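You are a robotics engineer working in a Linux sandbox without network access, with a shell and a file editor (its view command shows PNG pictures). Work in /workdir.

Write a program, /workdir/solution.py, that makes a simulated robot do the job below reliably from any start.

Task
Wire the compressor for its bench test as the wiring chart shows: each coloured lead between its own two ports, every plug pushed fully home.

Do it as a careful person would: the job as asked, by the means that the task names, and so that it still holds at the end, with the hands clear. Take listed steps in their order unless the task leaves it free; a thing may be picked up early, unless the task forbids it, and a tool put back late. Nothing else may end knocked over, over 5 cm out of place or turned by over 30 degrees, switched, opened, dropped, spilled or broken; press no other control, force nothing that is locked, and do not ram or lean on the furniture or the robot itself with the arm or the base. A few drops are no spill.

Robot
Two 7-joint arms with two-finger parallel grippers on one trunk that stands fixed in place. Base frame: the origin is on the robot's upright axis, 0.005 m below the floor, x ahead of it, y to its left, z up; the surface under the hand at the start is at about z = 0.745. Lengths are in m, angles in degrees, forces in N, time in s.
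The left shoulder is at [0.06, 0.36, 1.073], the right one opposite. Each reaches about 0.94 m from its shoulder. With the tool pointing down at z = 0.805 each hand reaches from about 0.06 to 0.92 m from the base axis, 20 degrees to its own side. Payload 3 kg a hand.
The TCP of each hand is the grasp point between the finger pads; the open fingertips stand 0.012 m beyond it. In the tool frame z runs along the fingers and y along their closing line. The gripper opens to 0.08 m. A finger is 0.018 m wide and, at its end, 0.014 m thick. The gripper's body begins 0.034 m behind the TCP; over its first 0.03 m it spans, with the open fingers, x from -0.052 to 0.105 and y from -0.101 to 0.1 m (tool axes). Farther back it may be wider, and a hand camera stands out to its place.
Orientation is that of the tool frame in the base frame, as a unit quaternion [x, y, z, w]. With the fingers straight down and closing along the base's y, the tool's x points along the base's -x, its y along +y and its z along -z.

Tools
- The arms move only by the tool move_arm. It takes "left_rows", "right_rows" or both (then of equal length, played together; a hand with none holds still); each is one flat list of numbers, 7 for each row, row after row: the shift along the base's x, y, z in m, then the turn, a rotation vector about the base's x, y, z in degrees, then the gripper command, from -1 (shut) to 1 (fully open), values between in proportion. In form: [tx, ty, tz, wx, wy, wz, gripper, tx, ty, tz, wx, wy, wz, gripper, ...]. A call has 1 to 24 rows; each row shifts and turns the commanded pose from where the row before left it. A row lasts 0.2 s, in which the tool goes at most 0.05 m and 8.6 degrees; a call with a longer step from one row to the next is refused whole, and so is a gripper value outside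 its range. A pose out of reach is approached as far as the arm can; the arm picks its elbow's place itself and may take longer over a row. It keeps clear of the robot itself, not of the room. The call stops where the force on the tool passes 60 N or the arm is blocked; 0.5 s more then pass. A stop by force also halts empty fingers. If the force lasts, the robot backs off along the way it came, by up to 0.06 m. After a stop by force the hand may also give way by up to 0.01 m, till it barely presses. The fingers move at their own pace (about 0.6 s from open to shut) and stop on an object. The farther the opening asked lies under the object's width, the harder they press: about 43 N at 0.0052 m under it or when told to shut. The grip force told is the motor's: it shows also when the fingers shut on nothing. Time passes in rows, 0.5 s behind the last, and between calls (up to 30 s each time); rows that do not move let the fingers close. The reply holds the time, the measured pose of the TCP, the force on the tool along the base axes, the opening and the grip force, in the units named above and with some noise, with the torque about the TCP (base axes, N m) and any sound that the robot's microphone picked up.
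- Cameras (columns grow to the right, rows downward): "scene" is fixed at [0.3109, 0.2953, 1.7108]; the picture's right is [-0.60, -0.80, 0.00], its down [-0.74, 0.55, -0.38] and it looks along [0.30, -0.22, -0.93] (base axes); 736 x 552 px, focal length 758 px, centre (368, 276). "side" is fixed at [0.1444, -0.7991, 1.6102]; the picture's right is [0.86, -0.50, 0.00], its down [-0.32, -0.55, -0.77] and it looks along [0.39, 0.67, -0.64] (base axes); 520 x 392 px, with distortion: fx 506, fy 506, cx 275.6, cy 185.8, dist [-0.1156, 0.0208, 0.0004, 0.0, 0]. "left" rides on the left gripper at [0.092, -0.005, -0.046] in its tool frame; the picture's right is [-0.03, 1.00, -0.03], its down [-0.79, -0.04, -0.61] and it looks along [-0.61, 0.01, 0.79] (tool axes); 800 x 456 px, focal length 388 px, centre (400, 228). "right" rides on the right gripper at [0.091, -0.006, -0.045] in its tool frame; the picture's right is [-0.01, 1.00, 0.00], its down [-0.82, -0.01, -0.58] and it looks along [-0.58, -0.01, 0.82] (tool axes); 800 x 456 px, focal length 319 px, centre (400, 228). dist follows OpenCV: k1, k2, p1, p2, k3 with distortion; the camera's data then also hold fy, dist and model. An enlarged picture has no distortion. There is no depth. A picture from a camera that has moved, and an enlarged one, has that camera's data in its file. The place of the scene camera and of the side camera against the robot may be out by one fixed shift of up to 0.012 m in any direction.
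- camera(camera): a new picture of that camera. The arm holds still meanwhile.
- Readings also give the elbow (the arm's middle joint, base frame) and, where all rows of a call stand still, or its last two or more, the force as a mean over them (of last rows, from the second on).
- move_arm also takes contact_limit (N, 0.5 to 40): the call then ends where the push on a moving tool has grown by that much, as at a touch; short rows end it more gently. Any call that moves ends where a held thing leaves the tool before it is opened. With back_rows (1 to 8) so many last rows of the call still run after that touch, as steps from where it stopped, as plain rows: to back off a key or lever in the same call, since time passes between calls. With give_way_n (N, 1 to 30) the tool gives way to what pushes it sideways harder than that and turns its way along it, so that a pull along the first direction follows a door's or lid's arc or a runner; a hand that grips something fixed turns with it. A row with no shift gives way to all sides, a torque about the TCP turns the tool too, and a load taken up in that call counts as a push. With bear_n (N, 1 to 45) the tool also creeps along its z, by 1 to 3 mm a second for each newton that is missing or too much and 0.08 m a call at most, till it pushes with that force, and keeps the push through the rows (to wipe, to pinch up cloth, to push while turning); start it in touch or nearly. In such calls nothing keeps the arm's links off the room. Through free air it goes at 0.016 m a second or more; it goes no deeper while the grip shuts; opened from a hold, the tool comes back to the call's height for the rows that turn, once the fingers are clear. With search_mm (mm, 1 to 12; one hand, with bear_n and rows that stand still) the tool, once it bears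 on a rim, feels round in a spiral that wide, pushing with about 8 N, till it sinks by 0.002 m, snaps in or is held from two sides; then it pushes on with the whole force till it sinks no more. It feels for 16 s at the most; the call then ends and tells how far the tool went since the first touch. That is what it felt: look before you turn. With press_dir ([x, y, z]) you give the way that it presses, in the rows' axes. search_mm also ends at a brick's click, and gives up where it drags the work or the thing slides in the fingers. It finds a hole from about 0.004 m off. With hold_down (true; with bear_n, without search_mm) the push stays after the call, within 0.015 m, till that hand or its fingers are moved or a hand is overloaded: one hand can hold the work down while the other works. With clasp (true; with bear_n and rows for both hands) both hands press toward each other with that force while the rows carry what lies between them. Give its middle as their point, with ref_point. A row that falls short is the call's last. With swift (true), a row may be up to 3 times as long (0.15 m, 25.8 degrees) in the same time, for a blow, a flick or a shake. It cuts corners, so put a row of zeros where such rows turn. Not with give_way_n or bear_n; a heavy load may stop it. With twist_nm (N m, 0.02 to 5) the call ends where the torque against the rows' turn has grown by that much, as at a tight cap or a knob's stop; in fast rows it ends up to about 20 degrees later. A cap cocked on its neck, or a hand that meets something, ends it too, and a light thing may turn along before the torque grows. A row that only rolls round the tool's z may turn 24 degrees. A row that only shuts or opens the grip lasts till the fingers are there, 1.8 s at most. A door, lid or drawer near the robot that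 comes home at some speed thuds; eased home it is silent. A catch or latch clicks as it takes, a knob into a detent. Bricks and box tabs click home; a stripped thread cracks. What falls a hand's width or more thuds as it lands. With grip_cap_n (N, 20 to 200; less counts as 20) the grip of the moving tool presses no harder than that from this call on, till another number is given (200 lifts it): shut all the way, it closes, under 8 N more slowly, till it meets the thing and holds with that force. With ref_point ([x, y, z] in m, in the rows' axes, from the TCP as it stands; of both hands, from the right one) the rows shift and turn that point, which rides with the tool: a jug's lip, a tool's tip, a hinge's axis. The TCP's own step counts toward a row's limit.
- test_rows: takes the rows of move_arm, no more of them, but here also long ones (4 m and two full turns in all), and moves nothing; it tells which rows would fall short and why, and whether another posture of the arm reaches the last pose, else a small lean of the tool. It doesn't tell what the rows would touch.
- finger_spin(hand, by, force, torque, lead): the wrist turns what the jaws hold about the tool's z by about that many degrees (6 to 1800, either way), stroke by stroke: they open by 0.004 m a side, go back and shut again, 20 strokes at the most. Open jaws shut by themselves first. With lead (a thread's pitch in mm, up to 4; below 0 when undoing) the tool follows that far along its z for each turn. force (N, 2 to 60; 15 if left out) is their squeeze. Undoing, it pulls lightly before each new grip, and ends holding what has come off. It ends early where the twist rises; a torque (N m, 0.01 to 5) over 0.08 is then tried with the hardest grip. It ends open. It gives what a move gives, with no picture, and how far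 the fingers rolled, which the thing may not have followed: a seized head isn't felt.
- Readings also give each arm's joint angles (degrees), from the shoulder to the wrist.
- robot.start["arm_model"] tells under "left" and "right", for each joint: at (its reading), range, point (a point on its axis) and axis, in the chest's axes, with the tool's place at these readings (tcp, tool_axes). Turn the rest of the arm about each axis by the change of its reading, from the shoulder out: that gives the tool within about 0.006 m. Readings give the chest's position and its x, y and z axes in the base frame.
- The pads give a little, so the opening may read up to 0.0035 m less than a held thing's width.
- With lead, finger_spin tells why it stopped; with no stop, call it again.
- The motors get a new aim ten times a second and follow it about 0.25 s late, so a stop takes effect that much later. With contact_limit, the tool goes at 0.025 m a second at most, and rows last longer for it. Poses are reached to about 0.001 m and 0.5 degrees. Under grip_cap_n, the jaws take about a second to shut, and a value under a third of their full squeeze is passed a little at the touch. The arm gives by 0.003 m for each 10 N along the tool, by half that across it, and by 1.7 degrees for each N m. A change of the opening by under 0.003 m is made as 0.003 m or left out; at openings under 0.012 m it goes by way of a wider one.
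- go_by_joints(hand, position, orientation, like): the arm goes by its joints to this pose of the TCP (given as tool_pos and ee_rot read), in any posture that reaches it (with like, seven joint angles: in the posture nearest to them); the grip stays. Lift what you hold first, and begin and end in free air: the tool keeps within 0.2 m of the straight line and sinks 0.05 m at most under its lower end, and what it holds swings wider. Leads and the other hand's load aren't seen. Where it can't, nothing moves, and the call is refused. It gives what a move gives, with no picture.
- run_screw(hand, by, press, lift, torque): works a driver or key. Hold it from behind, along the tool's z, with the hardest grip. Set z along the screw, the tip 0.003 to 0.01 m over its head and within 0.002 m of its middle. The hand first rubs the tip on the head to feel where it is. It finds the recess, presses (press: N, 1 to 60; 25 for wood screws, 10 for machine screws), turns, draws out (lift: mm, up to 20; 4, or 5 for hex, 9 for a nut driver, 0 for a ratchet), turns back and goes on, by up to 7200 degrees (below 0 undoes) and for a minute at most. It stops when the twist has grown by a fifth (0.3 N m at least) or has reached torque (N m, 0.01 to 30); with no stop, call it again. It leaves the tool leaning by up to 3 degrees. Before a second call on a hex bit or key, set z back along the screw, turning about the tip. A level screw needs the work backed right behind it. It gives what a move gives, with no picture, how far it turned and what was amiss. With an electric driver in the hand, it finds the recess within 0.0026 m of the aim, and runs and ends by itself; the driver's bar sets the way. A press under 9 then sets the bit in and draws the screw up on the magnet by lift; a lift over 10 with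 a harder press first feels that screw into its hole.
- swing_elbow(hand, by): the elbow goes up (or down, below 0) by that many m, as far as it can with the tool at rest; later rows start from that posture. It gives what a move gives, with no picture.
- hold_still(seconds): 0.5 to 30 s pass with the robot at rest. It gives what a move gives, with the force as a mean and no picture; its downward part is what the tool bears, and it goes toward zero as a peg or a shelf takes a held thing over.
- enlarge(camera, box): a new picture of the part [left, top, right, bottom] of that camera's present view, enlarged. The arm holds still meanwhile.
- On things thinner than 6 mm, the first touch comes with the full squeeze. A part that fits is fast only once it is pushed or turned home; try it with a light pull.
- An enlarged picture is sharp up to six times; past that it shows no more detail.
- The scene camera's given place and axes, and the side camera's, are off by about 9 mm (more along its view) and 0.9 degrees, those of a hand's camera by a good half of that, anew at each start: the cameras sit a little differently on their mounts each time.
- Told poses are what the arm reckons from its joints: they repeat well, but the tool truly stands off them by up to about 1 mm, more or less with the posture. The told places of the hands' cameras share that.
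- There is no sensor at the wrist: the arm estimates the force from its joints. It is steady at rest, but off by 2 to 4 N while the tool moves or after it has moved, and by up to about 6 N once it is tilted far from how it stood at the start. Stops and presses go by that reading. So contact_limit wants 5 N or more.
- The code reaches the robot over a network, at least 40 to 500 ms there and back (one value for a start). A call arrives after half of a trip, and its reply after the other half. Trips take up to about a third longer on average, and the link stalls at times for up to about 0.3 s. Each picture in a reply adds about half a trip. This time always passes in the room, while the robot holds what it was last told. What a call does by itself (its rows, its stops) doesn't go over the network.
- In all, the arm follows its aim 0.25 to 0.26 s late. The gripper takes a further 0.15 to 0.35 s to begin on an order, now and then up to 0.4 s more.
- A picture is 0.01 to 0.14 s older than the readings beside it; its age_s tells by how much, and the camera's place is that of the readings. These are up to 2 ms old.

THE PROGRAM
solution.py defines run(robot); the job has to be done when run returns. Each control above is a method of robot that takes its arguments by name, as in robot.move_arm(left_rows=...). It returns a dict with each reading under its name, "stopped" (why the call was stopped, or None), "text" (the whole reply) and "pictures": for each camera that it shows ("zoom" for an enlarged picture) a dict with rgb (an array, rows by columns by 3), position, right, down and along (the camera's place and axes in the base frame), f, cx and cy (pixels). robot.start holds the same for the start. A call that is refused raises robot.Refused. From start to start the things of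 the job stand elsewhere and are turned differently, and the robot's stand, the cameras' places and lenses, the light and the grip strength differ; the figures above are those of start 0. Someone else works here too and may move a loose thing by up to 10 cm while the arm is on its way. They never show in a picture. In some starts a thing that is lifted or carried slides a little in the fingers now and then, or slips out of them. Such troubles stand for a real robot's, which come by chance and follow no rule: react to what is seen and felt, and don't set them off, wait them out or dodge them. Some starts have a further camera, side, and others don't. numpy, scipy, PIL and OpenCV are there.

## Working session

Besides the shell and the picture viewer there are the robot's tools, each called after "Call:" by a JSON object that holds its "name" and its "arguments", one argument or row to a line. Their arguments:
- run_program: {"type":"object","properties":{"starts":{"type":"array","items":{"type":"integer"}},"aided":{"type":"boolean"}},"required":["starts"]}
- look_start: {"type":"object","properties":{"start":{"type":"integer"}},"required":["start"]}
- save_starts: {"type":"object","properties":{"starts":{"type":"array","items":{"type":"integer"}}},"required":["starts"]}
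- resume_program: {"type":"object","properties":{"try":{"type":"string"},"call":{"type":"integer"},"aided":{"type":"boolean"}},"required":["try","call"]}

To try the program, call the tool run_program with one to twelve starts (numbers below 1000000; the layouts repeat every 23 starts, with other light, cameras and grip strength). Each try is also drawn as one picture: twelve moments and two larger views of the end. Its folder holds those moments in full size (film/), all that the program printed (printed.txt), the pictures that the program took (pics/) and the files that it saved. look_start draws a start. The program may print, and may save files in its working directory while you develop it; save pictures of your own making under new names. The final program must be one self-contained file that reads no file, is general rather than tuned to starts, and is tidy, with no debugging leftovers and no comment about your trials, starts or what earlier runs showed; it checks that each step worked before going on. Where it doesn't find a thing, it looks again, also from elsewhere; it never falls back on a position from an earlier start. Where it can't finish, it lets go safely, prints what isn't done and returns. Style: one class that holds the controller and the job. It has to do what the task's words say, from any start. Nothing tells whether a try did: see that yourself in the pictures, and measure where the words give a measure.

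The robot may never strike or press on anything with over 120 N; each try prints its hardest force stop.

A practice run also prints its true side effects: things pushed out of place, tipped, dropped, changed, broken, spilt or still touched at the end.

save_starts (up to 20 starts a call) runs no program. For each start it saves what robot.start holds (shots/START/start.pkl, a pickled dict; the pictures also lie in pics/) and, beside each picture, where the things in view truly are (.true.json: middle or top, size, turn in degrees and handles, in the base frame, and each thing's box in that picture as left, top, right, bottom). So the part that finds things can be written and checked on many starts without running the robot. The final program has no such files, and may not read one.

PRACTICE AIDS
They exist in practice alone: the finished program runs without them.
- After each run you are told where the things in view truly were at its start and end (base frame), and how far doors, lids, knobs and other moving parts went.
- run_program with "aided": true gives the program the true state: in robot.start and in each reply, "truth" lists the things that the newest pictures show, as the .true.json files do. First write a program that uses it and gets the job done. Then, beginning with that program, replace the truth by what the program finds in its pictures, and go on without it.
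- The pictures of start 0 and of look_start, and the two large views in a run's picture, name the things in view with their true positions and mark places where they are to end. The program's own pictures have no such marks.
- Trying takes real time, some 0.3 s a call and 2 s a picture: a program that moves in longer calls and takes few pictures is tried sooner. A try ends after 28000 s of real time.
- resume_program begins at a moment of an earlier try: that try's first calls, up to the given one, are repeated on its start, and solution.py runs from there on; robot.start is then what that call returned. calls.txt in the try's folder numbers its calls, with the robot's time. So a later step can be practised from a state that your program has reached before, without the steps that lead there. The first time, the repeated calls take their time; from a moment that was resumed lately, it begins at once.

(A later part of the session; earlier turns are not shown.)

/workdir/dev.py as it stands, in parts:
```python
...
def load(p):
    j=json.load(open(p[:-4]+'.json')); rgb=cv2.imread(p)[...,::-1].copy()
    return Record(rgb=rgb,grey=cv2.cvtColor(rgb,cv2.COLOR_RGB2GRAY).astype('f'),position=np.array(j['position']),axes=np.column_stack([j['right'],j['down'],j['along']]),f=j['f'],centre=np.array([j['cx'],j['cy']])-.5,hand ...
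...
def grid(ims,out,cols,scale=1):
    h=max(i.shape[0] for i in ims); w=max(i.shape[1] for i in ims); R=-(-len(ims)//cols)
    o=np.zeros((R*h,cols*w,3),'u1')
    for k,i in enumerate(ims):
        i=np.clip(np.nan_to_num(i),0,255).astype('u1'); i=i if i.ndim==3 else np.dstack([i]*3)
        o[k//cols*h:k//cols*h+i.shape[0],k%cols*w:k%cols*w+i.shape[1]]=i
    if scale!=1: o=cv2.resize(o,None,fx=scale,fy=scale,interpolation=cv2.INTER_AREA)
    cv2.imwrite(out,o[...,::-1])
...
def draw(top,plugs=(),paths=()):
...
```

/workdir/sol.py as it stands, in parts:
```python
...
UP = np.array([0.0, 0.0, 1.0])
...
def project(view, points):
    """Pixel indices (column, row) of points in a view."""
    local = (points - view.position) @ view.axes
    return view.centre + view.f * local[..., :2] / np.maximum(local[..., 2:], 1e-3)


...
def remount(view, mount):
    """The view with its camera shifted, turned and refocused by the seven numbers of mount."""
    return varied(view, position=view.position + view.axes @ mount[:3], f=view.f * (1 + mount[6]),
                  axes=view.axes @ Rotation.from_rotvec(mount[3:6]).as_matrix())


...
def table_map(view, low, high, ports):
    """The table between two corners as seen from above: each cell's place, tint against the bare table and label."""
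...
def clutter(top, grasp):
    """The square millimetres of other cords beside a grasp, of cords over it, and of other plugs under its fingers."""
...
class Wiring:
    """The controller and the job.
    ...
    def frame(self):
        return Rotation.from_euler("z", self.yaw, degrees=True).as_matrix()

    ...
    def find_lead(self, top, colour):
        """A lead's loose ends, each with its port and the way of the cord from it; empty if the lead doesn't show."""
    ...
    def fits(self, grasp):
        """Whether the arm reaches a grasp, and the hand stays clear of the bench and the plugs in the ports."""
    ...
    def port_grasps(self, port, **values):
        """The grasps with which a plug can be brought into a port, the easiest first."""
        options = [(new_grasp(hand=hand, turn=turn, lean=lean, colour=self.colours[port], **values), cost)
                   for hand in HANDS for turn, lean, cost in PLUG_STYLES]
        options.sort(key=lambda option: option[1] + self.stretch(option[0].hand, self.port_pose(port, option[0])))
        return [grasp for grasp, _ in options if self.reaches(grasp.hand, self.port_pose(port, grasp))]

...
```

View /workdir/v/a.png

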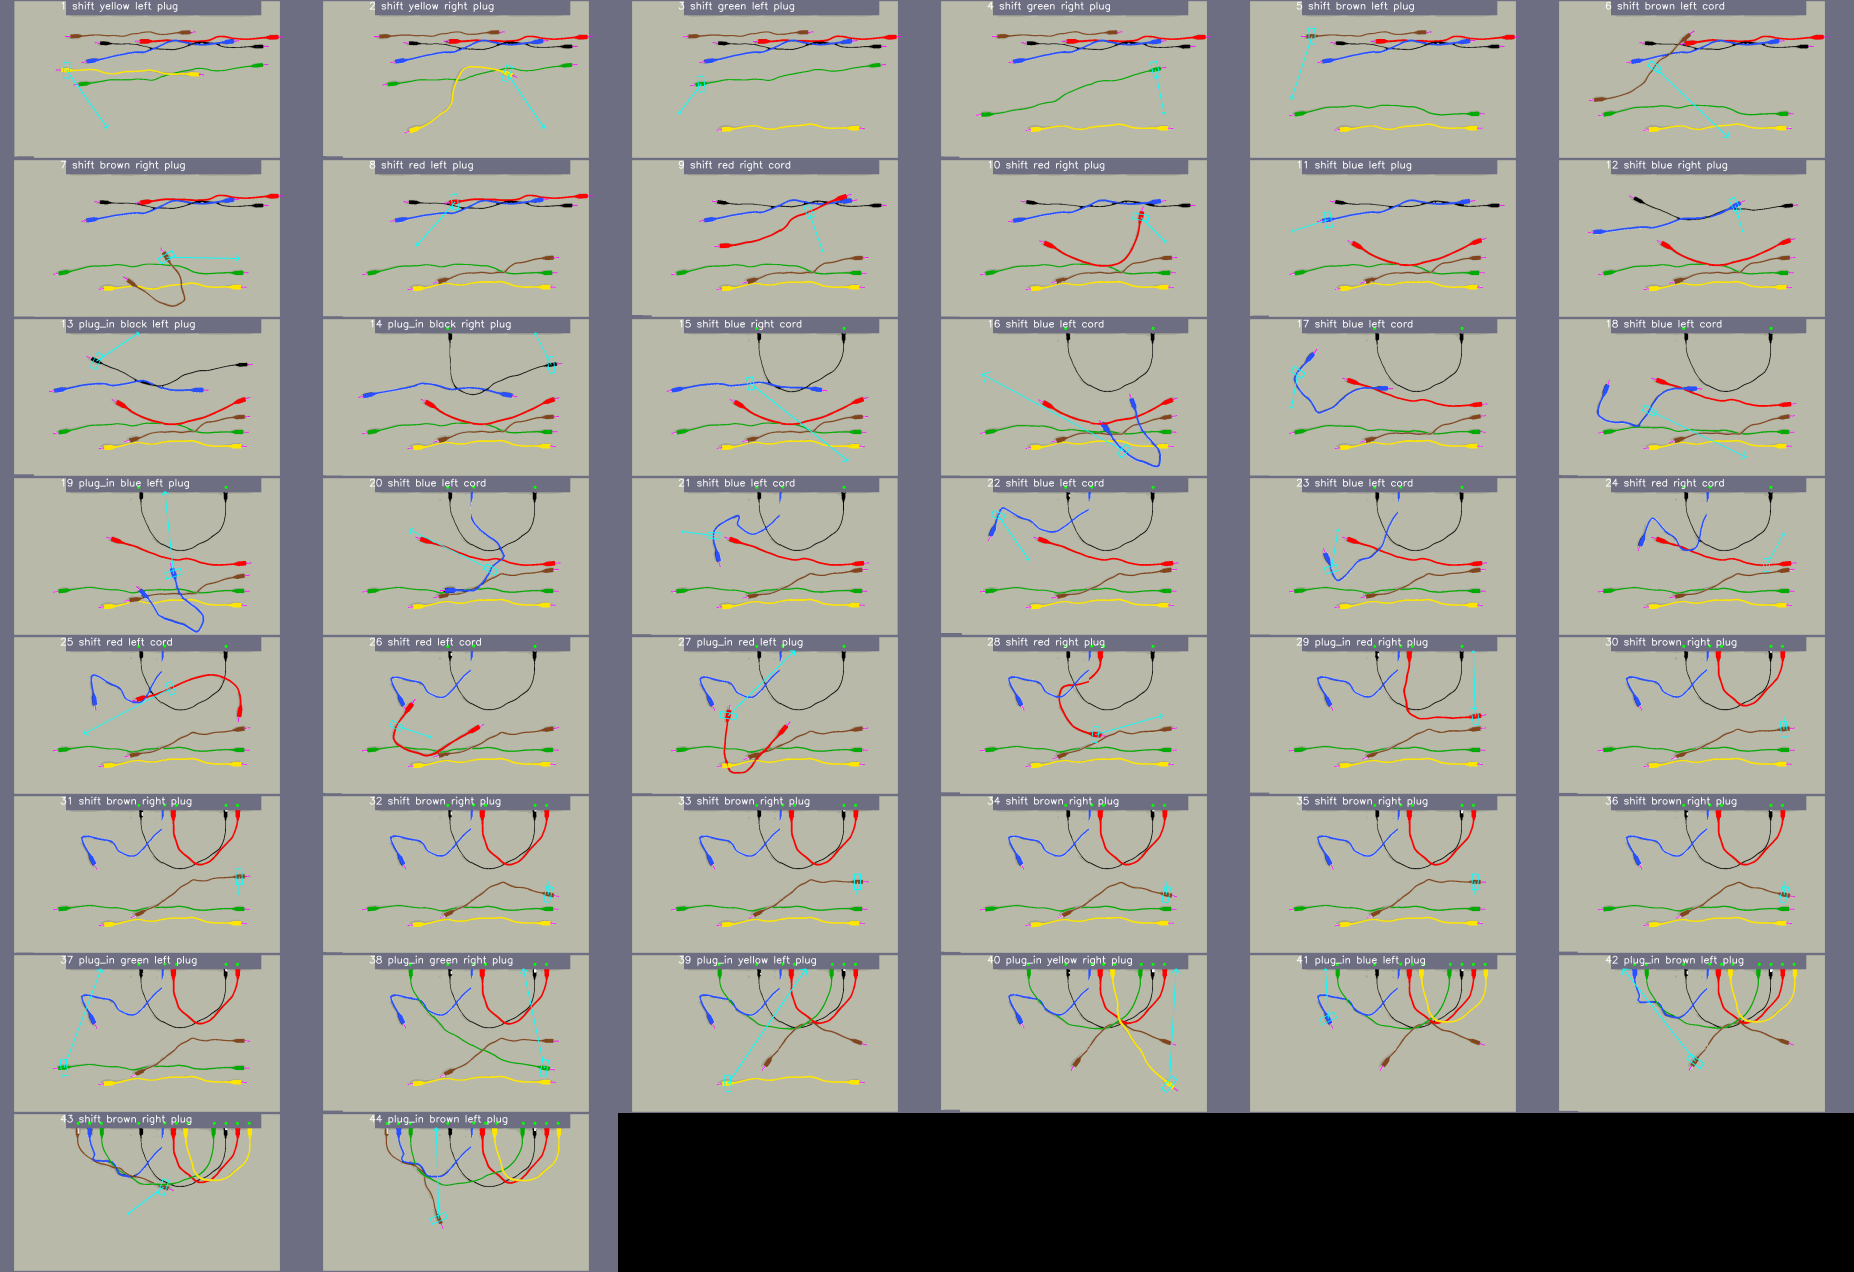

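```bash
cd /workdir && cat >> dev.py <<'E'
def pics_of(run):
    """list of (file, notes following it)"""
    fs=[f for f in sorted(glob.glob(f'runs/{run}/pics/*.png'),key=lambda f:int(f.split('/')[-1].split('_')[0])) if '/000_' not in f]
    out=[]
    for l in open(f'runs/{run}/calls.log'):
        w=l.split()
        if w[0]!='##' and w[2] in('camera','enlarge'): out.append([None,''])
        elif out and w[0]=='##': out[-1][1]+=l
    if len(out)!=len(fs): print('pics',len(out),len(fs))
    for o,f in zip(out,fs): o[0]=f
    return out
def state(run,k):
    import gzip,sol
    st,labels,corner,n=pickle.load(gzip.open(f'runs/{run}/state{k:02d}.pkl'))
    w=sol.Wiring(Record(start=pickle.load(open('shots/0/start.pkl','rb')))); new=dict(vars(w)); vars(w).update(st)
    for a in new:
        if new[a] is not None and type(new[a])!=type(getattr(w,a)) and isinstance(new[a],(set,dict,list)): setattr(w,a,new[a])
    places=corner+np.moveaxis(np.indices(labels.shape),0,-1)*.001
    return w,Record(places=places,labels=labels)
E
python3 - <<'E'
from dev import *
from sol import *
w,top=state('011_start24',22)
e,=w.find_lead(top,'blue'); print(e.place,e.heading,e.length,[(g.hand,g.turn,w.fits(g),clutter(top,g)) for g in w.port_grasps(e.port,place=e.place,heading=e.heading)])
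ims=[]
for run,ports in (('011_start30',['9','0']),('011_start36',['9']),('011_start24',['0','3'])):
    w,_=state(run,20)
    for f,n in pics_of(run):
        if n.startswith('## seat') and n.split()[2] in ports and f:
            v=load(f); v.position=(v.position-w.origin)@w.frame(); v.axes=w.frame().T@v.axes; v=remount(v,w.mounts[v.hand]); P=w.ports[int(n.split()[2])]
            c,r=project(v,P-(.02,0,0)).astype(int); a=cv2.resize(v.rgb[r-70:r+70,c-45:c+45],None,fx=2,fy=2)
            v.rgb=v.rgb.astype('f'); v.fingers=[]; v.position=v.position-(P[2]-.005)*UP
            t=table_map(v,P[:2]-(.11,.09),P[:2]+(.07,.09),w.ports)
            ims.append(np.vstack([a,cv2.resize(draw(t)[55:125,68:113],None,fx=4,fy=4,interpolation=0)]))
grid(ims[:1]+ims[1:2]+ims[3:],'v/a.png',11,.8)
E
```

```text
[-0.13    0.0408] 156.0 0.52 [('left', 0, True, (np.int64(0), np.int64(0), np.int64(0))), ('left', 180, False, (np.int64(0), np.int64(0), np.int64(0))), ('left', 0, True, (np.int64(0), np.int64(0), np.int64(0)))]Traceback (most recent call last):
  File "<stdin>", line 11, in <module>
cv2.error: OpenCV(4.12.0) /io/opencv/modules/imgproc/src/resize.cpp:4208: error: (-215:Assertion failed) !ssize.empty() in function 'resize'
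```

View /workdir/v/a.png

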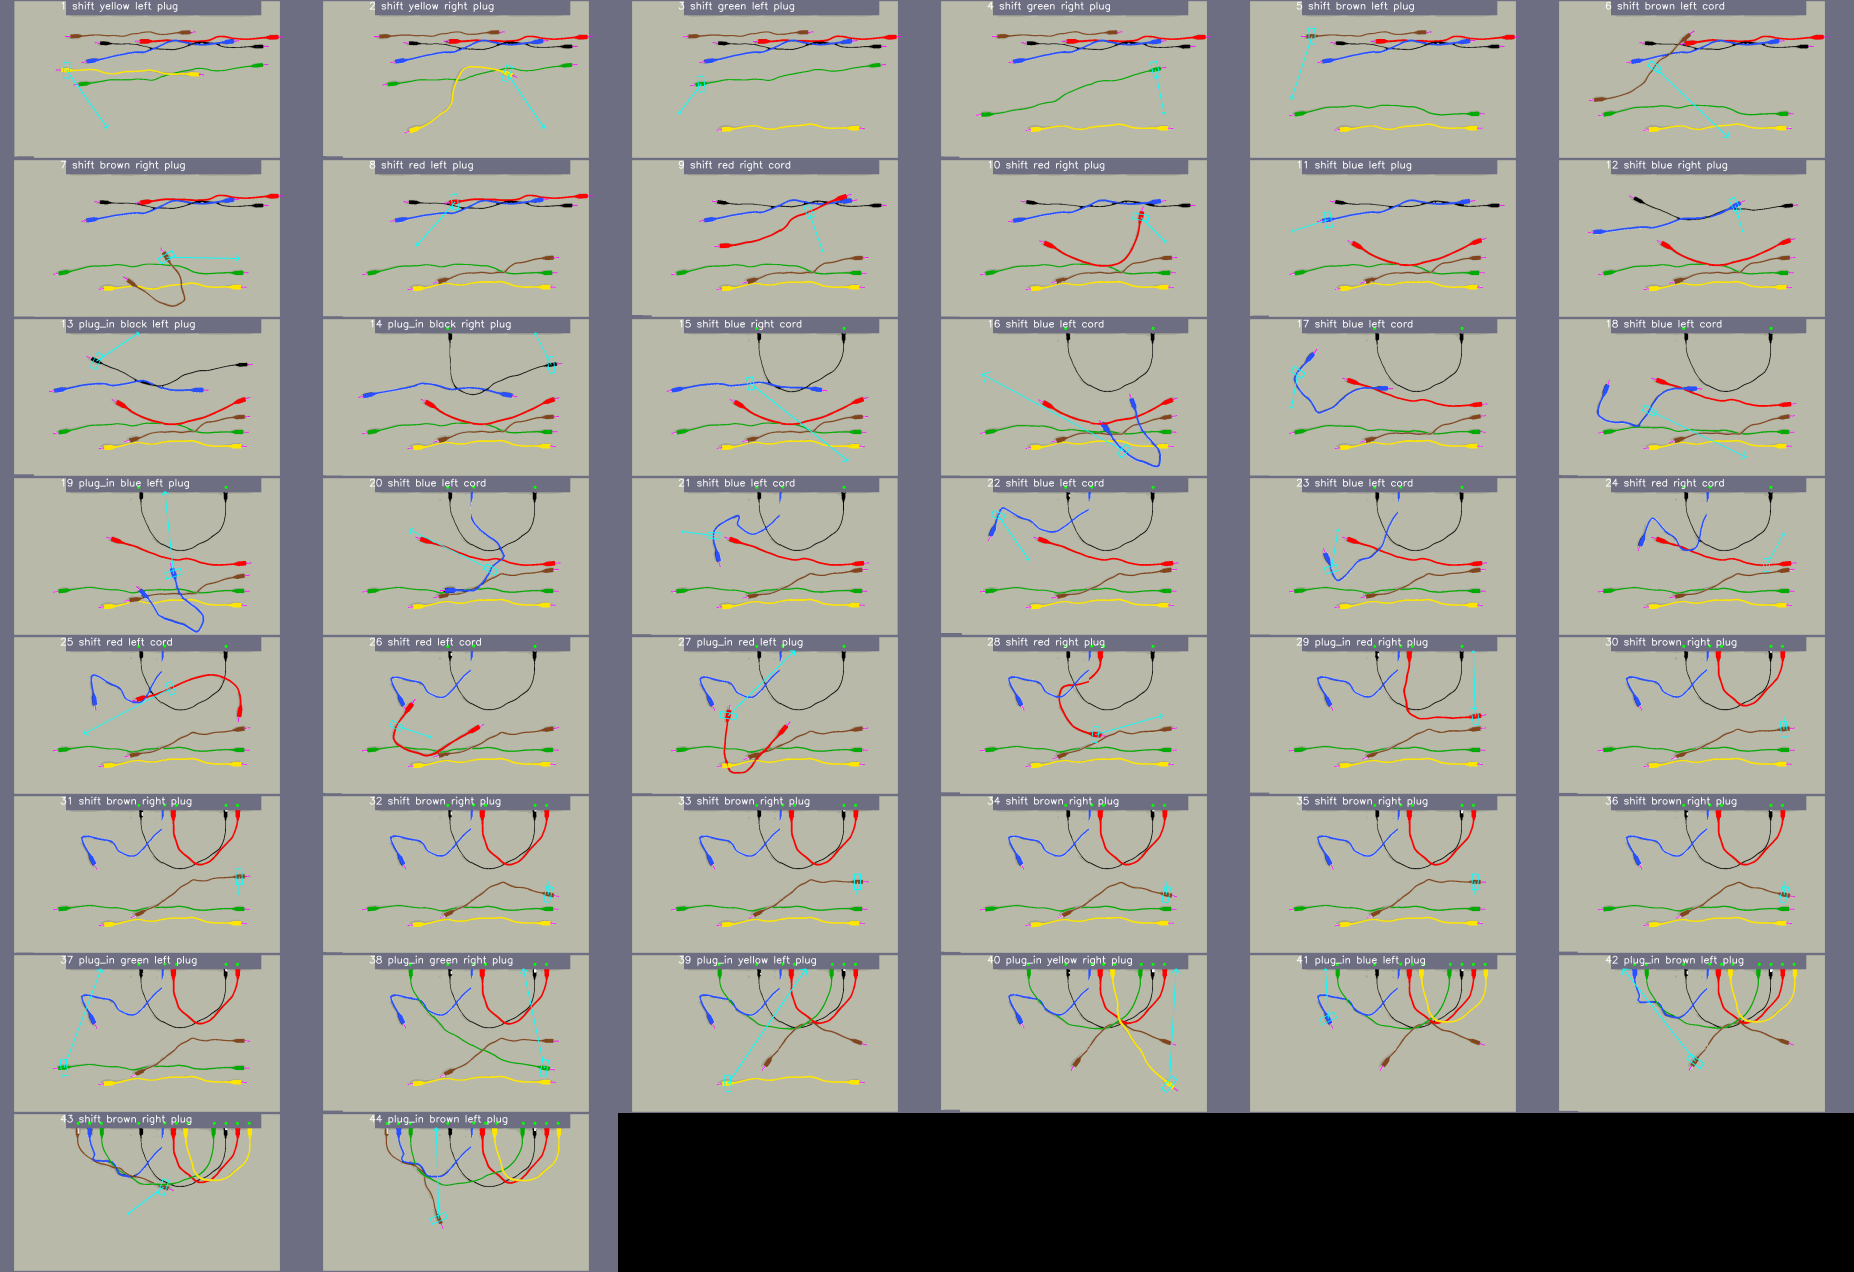

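```bash
cd /workdir && wc -l src/*.py && cat src/a_head.py src/e_hand.py src/n_plan.py
```

```text
  102 src/a_head.py
   92 src/b_ports.py
   28 src/c_chart.py
  144 src/d_map.py
   54 src/e_hand.py
  236 src/m_control.py
  203 src/n_plan.py
  218 src/o_act.py
 1077 total
"""Wire the compressor for its bench test."""
import itertools
from types import SimpleNamespace as Record

import cv2
import numpy as np
from scipy import ndimage, sparse
from scipy.optimize import least_squares, linear_sum_assignment
from scipy.sparse.csgraph import dijkstra
from scipy.spatial.transform import Rotation

HANDS = {"left": 1, "right": -1}
UP = np.array([0.0, 0.0, 1.0])
BOXES = (3, 2, 3, 4)
RING_RADIUS = 0.011
PORT_HEIGHT = 0.029
TABLE_GUESS = 0.74
INKS = {"brown": (0.5, 0.3, 0.2), "black": (0.18, 0.18, 0.18), "blue": (0.2, 0.38, 0.72),
        "red": (0.8, 0.22, 0.2), "yellow": (0.92, 0.78, 0.25), "green": (0.22, 0.55, 0.3)}
TINTS = {"brown": (0.22, -0.02, -0.2), "black": (-0.17, 0.32, -0.4), "blue": (-0.6, 0.85, -0.15),
         "red": (0.75, 0.2, -0.33), "yellow": (0, -0.8, 0.12), "green": (-0.7, -0.2, -0.08),
         "metal": (-0.17, 0.32, 0.05), "copper": (0.55, -0.4, -0.1), "table": (0, 0, 0), "shadow": (0, 0, -0.25)}
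LABEL = {name: i for i, name in enumerate([*TINTS, "unseen"])}
CELL = 0.001
GRIP_BACK = 0.019
PLUG_RADIUS = 0.0065
PIN_LENGTH = 0.016
PLUG_STYLES = ((0, 20, 0), (180, -8, 0.05), (-180, -8, 0.05), (0, 30, 0.1))
HOME_GAP = 0.0025
LANE_PITCH = 0.046
CARRY_HEIGHT = 0.08
TRAVEL_HEIGHT = 0.14
HOVER = 0.075
WRIST_REACH = (0.235, 0.70)
MAP_HEIGHT = 0.005
MOUNT_DOUBT = np.array([0.005, 0.005, 0.005, 0.01, 0.01, 0.01, 0.005])
FULL_OPENING = 0.08
PORT_SEARCH = ((0.60, 0.24, -0.10), (0.63, 0.28, -0.06), (0.56, 0.18, -0.16), (0.52, 0.26, -0.14))
PARKING = (-0.19, 0.04, 0.42, 0, 12, 0)
SURVEY_PLACES = ((-0.19, -0.04, 0.42), (-0.16, -0.11, 0.38), (-0.21, 0.03, 0.46))
SURVEY_STRIPS = ((27, -0.22, 0.03), (12, -0.48, -0.2))
CALIBRATION_POSES = ((-0.13, -0.22, 0.18, 180, -8, 0), (-0.13, -0.08, 0.16, 180, -8, 0), (-0.06, 0.0, 0.12, 180, -8, 0),
                     (-0.06, -0.14, 0.12, 180, -8, 0), (-0.07, -0.14, 0.12, 135, 0, -10),
                     (-0.15, -0.10, 0.12, 90, 5, -30), (-0.10, -0.19, 0.10, 90, 20, -10),
                     (-0.11, -0.18, 0.11, 50, 22, -22))


def norm(vectors):
    return np.linalg.norm(vectors, axis=-1)


def level(heading):
    """Horizontal unit vector of a heading in degrees."""
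    return np.array([np.cos(np.radians(heading)), np.sin(np.radians(heading)), 0.0])


def spread(place, heading, along, across):
    """Points on the table, given along and across a heading from a place."""
    turned = (along + 1j * across) * np.exp(1j * np.radians(heading))
    return place + np.stack([turned.real, turned.imag], axis=-1)


def heading_of(vector):
    return np.degrees(np.arctan2(vector[1], vector[0]))


def nearest_turn(angle, near=0.0):
    """The same direction as angle, counted within half a turn of near."""
    return near + (angle - near + 180) % 360 - 180


def tool_axes(angles):
    """Tool axes for (heading of the camera's side, lean of the fingers toward it, roll about the heading)."""
    heading, lean, roll = angles
    return Rotation.from_euler("ZXY", [heading, 180 + roll, lean], degrees=True).as_matrix()


def varied(record, **changes):
    return Record(**{**vars(record), **changes})


def raised(pose, height):
    """The same pose at another height."""
    return np.array([*pose[:2], height, *pose[3:]])


def project(view, points):
    """Pixel indices (column, row) of points in a view."""
    local = (points - view.position) @ view.axes
    return view.centre + view.f * local[..., :2] / np.maximum(local[..., 2:], 1e-3)


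def rays(view, pixels):
    """Directions of the sight lines through pixels."""
    flat = (np.asarray(pixels) - view.centre) / view.f
    return np.concatenate([flat, np.ones_like(flat[..., :1])], axis=-1) @ view.axes.T


def sample(image, pixels):
    """The image's values at a grid of pixels, NaN outside it."""
    pixels = pixels.astype(np.float32)
    return cv2.remap(image, pixels[..., 0], pixels[..., 1], cv2.INTER_LINEAR, borderValue=(np.nan,) * 4)


def room_around(top, colours):
    """Each cell's distance from the nearest lead of these colours."""
    leads = thick(np.isin(top.labels, [LABEL[colour] for colour in colours]), 2)
    return np.minimum(cv2.distanceTransform((~leads).astype(np.uint8), cv2.DIST_L2, 5), 1000) * CELL


def clutter(top, grasp):
    """The square millimetres of other cords beside a grasp, of cords over it, and of other plugs under its fingers."""
    reach = grasp.opening / 2 + 0.016
    along, across = np.mgrid[-0.025:0.04:CELL, -reach - 0.01:reach + 0.01:CELL]
    labels = lookup(top, top.labels, spread(grasp.place, grasp.heading, along, across))
    foreign = thick((labels < len(INKS)) & ((labels != LABEL[grasp.colour]) | (np.abs(across) > 0.009)), 2)
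    fingers = (np.abs(along) < 0.013) & (np.abs(across) < reach)
    middle = np.abs(across) < 0.005
    return (np.sum(foreign & fingers & ~middle), np.sum(foreign & fingers & middle),
            np.sum(thick(foreign, 10) & fingers))


def finger_outlines(opening, margin=0.0):
    """The corners of each finger in the tool's frame."""
    profile = [(-margin, 0.0125 + margin), (0.014 + margin, 0.0125 + margin), (0.026 + margin, -0.022),
               (0.027 + margin, -0.034), (-margin, -0.034)]
    return np.array([[(x * (0.01 + margin), side * (opening / 2 + y), z) for x in (-1, 1) for y, z in profile]
                     for side in (-1, 1)])


def hand_outline(opening):
    """Points on the fingers, under the gripper's body and under the camera, in the tool's frame."""
    body = np.mgrid[-0.025:0.026:0.01, -0.102:0.103:0.006, -0.034:0:1]
    bracket = np.mgrid[-0.055:0.121:0.007, -0.025:0.026:0.01, -0.034:0:1]
    return np.vstack([*finger_outlines(opening), body.reshape(3, -1).T, bracket.reshape(3, -1).T])


def placed(points, pose):
    """Points of the tool's frame when the tool has this pose."""
    return pose[:3] + points @ tool_axes(pose[3:]).T


def grasp_pose(grasp):
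    """The pose in which the fingers shut: their tips as low as the grasp wants, but clear of the table."""
    axes = tool_axes((grasp.heading + grasp.turn, grasp.lean, grasp.roll))
    depths = -finger_outlines(grasp.opening) @ axes[2]
    height = max(depths.max() + 0.0005, grasp.tip_height - 0.0125 * axes[2, 2])
    sideways = (height - PLUG_RADIUS) * np.tan(np.radians(grasp.roll))
    place = spread(grasp.place, grasp.heading + grasp.turn, 0, -sideways)
    return np.array([*place, height, grasp.heading + grasp.turn, grasp.lean, grasp.roll])


def new_grasp(**values):
    """A way to take hold at a place: the hand is turned against the lead's heading by turn, leans and rolls."""
    return varied(Record(colour=None, heading=0, turn=0, lean=0, roll=0, on_plug=True, opening=0.026, tip_height=0),
                  **values)

    # Deciding what to do next

    def seated_ends(self, colour):
        return sum(self.colours[port] == colour for port in self.gaps)

    def find_lead(self, top, colour):
        """A lead's loose ends, each with its port and the way of the cord from it; empty if the lead doesn't show."""
        ends = [Record(colour=colour, port=port, side=side, seated=port in self.gaps, heading=None,
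                       place=self.ports[port, :2] - (GRIP_BACK, 0))
                for side, port in zip((1, -1), np.flatnonzero(np.equal(self.colours, colour)))]
        seated, loose = ([end for end in ends if end.seated == state] for state in (True, False))
        plugs = [plug for plug in find_plugs(top, colour)
                 if all(norm(plug.place - end.place) > 0.025 for end in seated)][:len(loose)]
        while len(plugs) < len(loose):
            hidden = cord_end(top, colour, (plugs + seated + ends)[0].place)
            if hidden is None:
                return []
            plugs.append(Record(place=hidden, heading=None))
        for end, plug in zip(loose, sorted(plugs, key=lambda plug: -plug.place[1])):
            end.place = plug.place
            end.heading = None if plug.heading is None else nearest_turn(plug.heading, 90 * end.side)
        way = trace_cord(top, colour, ends[0].place, ends[1].place)
        from_wired = room_around(top, [other for other in INKS if other != colour and self.seated_ends(other)])
        for end, other in zip(ends, ends[::-1]):
            end.other, end.way, end.length, end.from_wired = other, way[::end.side], 0.002 * len(way), from_wired
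        return loose

    def ground(self):
        """The low and the high corner of the area in which a hand can work with any heading."""
        low, high = self.area
        return low + (0.04, 0.135), np.array([-0.125, high[1] - 0.135])

    def open_ground(self, places):
        low, high = self.ground()
        return np.all((places > low) & (places < high), axis=-1)

    def fits(self, grasp):
        """Whether the arm reaches a grasp, and the hand stays clear of the bench and the plugs in the ports."""
        pose = grasp_pose(grasp)
        if not self.reaches(grasp.hand, pose):
            return False
        x, y, z = placed(hand_outline(grasp.opening), pose).T
        beyond_ports = np.maximum(y, self.ports[-1, 1] - y)
        above_ports = z - self.ports[:, 2].max()
        beside_plugs = np.abs(y[:, None] - self.ports[list(self.gaps), 1]).min(axis=1, initial=1)
        return not np.any((y < self.area[0][1] + 0.005) | (y > self.area[1][1] - 0.012)
                          | (x > 0.085) & (beyond_ports < 0.09)
                          | (x > -0.003) & (beyond_ports < 0.035) & (above_ports < 0.025)
                          | (x > -0.05) & (beside_plugs < 0.012) & (above_ports < 0.012))

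    def port_pose(self, port, grasp):
        """The pose in which a plug that was picked up from the table by this grasp is home in a port."""
        above = grasp_pose(grasp)[2] - PLUG_RADIUS
        return np.array([*self.ports[port] + (-GRIP_BACK, 0, above), grasp.turn, grasp.lean, 0])

    def port_grasps(self, port, **values):
        """The grasps with which a plug can be brought into a port, the easiest first."""
        options = [(new_grasp(hand=hand, turn=turn, lean=lean, colour=self.colours[port], **values), cost)
                   for hand in HANDS for turn, lean, cost in PLUG_STYLES]
        options.sort(key=lambda option: option[1] + self.stretch(option[0].hand, self.port_pose(port, option[0])))
        return [grasp for grasp, _ in options if self.reaches(grasp.hand, self.port_pose(port, grasp))]

    def bad_luck(self, grasp):
        """How often a grasp about there has failed."""
        return sum(failed.colour == grasp.colour and norm(failed.place - grasp.place) < 0.015
                   for failed in self.failures)

    def plugging_grasp(self, top, end):
        """A grasp from which a loose plug can go straight into its port; None if it doesn't lie fit for one."""
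        if end.heading is not None and lookup(top, end.from_wired, end.place[None])[0] > 0.025:
            for grasp in self.port_grasps(end.port, place=end.place, heading=end.heading):
                if self.fits(grasp) and sum(clutter(top, grasp)) < 12 and self.bad_luck(grasp) < 2:
                    return grasp
        return None

    def shifting_grasp(self, top, end):
        """The cost of the best grasp, on a plug or on the cord, by which to draw an end out, and that grasp."""
        options = []
        for plug, behind in ((end, 0), (end.other, end.length)):
            if plug.heading is not None:
                options += [new_grasp(place=plug.place, heading=plug.heading, behind=behind, lean=lean, roll=roll,
                                      opening=0.024, tip_height=0.004)
                            for lean, roll in ((0, 0), (12, 0), (-8, 0), (0, 5), (0, -5), (0, 9), (0, -9))]
        for i in range(18 if end.heading is not None else 8, len(end.way) - (70 if end.other.seated else 18), 4):
            options.append(new_grasp(place=end.way[i], heading=heading_of(end.way[i - 4] - end.way[i + 4]),
                                     behind=0.002 * i, on_plug=False, opening=0.014))
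        best = np.inf, None
        for option in options:
            option.colour = end.colour
            beside, over, plugs = clutter(top, option)
            cost = (option.behind + 0.3 * self.bad_luck(option) + plugs / 30 + over / 60 + 0.002 * abs(option.roll)
                    + 25 * max(0, 0.05 - lookup(top, end.from_wired, option.place[None])[0])
                    + (beside * (1 + abs(option.roll) / 6) / 600 if option.on_plug else 0.15 + beside / 60))
            if option.on_plug and beside + over < 12:
                option.tip_height = 0.002
            for hand, turn in itertools.product(HANDS, (0, 180, -180)):
                grasp = varied(option, hand=hand, turn=turn)
                total = cost + 0.01 * abs(turn) / 180 + 0.06 * (HANDS[hand] != end.side)
                if total < best[0] and self.fits(grasp):
                    best = total, grasp
        return best

    def raking_grasp(self, top, end):
        """The cost of the best place to go down between the boxes and a cord that lies close by them, and that place."""
        room = room_around(top, INKS)
        best = np.inf, None
        for i, hand in itertools.product(range(20, len(end.way) - 20, 5), HANDS):
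            x, y = end.way[i]
            grasp = new_grasp(hand=hand, colour=end.colour, place=np.array([-0.02, y]), lean=30, opening=0)
            landing = lookup(top, room, spread(grasp.place, 0, 0, np.array([-0.012, 0, 0.012]))).min()
            track = lookup(top, end.from_wired, spread(grasp.place, 180, np.linspace(0, 0.16, 17), 0)).min()
            cost = (0.6 + abs(0.002 * i - 0.09) + 30 * max(0, 0.012 - landing) + 0.3 * self.bad_luck(grasp)
                    + 0.1 * self.stretch(hand, grasp_pose(grasp)))
            if -0.11 < x < -0.012 and track > 0.04 and not end.other.seated and cost < best[0] and self.fits(grasp):
                best = cost, grasp
        return best

    def lane_place(self, end):
        """Where an end is to wait: the leads lie straight, side by side, the first one farthest from the boxes."""
        low, high = self.ground()
        outermost = max(low[0] + 0.015, self.shoulder("left")[0] + 0.32)
        half = end.length / 2 + 0.008
        middle = np.clip(self.ports[[end.port, end.other.port], 1].mean(), low[1] + half, high[1] - half)
        if end.other.port in self.laid:
            middle = end.other.place[1] + end.side * end.length / 2
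        if end.other.seated:
            middle, half = self.ports[end.port, 1], 0
        return np.array([outermost + LANE_PITCH * self.lanes[end.colour], middle + end.side * half])

    def resting_pose(self, top, end, grasp):
        """Where to put a shifting grasp down, so that the end comes to lie in the open, near its place in its lane."""
        pose = grasp_pose(varied(grasp, roll=0))
        spots = top.places[::6, ::6].reshape(-1, 2)
        spots = spots[self.open_ground(spots)]
        distance = norm(spots - self.shoulder(grasp.hand)[:2])
        beyond_middle = HANDS[grasp.hand] * (self.ports[-1, 1] / 2 - spots[:, 1])
        spots = spots[(distance > 0.315) & (distance < 0.72) & (beyond_middle < 0.13)]
        room = np.minimum(room_around(top, set(INKS) - {end.colour}), end.from_wired - 0.02)
        pull = norm(end.place - spots) + 1e-6
        plugs = spots + (end.place - spots) * np.minimum(grasp.behind / pull, 1)[:, None]
        cost = (norm((plugs - self.lane_place(end)) * (1, 1.5)) + 4 * np.maximum(plugs[:, 0] + 0.14, 0)
                + 6 * np.maximum(0.038 - lookup(top, room, spots), 0)
                + 4 * np.maximum(0.04 - lookup(top, room, plugs), 0))
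        if grasp.behind > 0 or end.port in self.laid:
            cost += 5 * np.maximum(grasp.behind + 0.04 - pull, 0)
        if end.other.seated:
            cost += 50 * np.maximum(norm(spots - end.other.place + (0.04, 0)) - (end.length - grasp.behind - 0.08), 0)
        pose[:2] = spots[cost.argmin()]
        if grasp.behind > 0:
            heading = nearest_turn(heading_of(end.place - pose[:2]) + (180 if grasp.on_plug else 0), grasp.heading)
        else:
            heading = (120 if end.other.seated else 90) * end.side
        pose[3] = np.clip(heading + grasp.turn, *self.headings(grasp.hand, pose, 12))
        return pose

    def shifting_step(self, top, ends, patience):
        """The step that draws the easiest of these ends out; None if that costs more than patience."""
        options = [(*choose(top, end), end, action) for end in ends
                   for choose, action in ((self.shifting_grasp, self.shift), (self.raking_grasp, self.rake))]
        cost, grasp, end, action = min(options, key=lambda option: option[0], default=[np.inf] * 4)
        if cost > patience:
            return None
        if action == self.rake:
            return action, grasp
        self.lanes.setdefault(end.colour, len(self.lanes))
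        return action, grasp, end, self.resting_pose(top, end, grasp)

    def tidying_step(self, top, leads):
        """The next step in laying the leads out beyond the reach of the loops that wired leads make."""
        def order(ends):
            covers = lookup(top, top.labels, ends[0].way)
            covered = np.sum((covers < len(INKS)) & (covers != LABEL[ends[0].colour])) > 1
            return ends[0].colour not in self.lanes, ends[0].way[:, 0].mean() + 0.06 * covered

        for patience, ends in itertools.product((0.5, 1.2), sorted(leads, key=order)):
            if self.shifts[ends[0].colour] < 6 and self.lanes.get(ends[0].colour, len(self.lanes)) < len(INKS) - 1:
                step = self.shifting_step(top, [end for end in ends if end.port not in self.laid], patience)
                if step:
                    return step
        return None

    def wiring_step(self, top, leads):
        """The next step in wiring the leads, one after the other, beginning with the one laid out last."""
        leads = sorted(leads, key=lambda ends: (self.shifts[ends[0].colour] // 10, len(ends),
                                                -self.lanes.get(ends[0].colour, len(INKS))))
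        for patience, ends in itertools.product((1.2, 4), leads):
            ends = sorted(ends, key=lambda end: norm(end.other.place - self.ports[end.port, :2]))
            grasps = [self.plugging_grasp(top, end) for end in ends]
            ready = [(self.plug_in, grasp, end) for end, grasp in zip(ends, grasps) if grasp]
            if not ready or self.shifts[ends[0].colour] < 6:
                step = self.shifting_step(top, [end for end, grasp in zip(ends, grasps) if not grasp], patience)
                if step:
                    return step
            if ready:
                return ready[0]
        return None

    def next_step(self, top):
        """What to do next, as an action and its arguments; None if there is nothing to be done."""
        leads = [self.find_lead(top, colour) for colour in INKS if self.seated_ends(colour) < 2]
        leads = [ends for ends in leads if ends]
        return (None if self.gaps else self.tidying_step(top, leads)) or self.wiring_step(top, leads)
```

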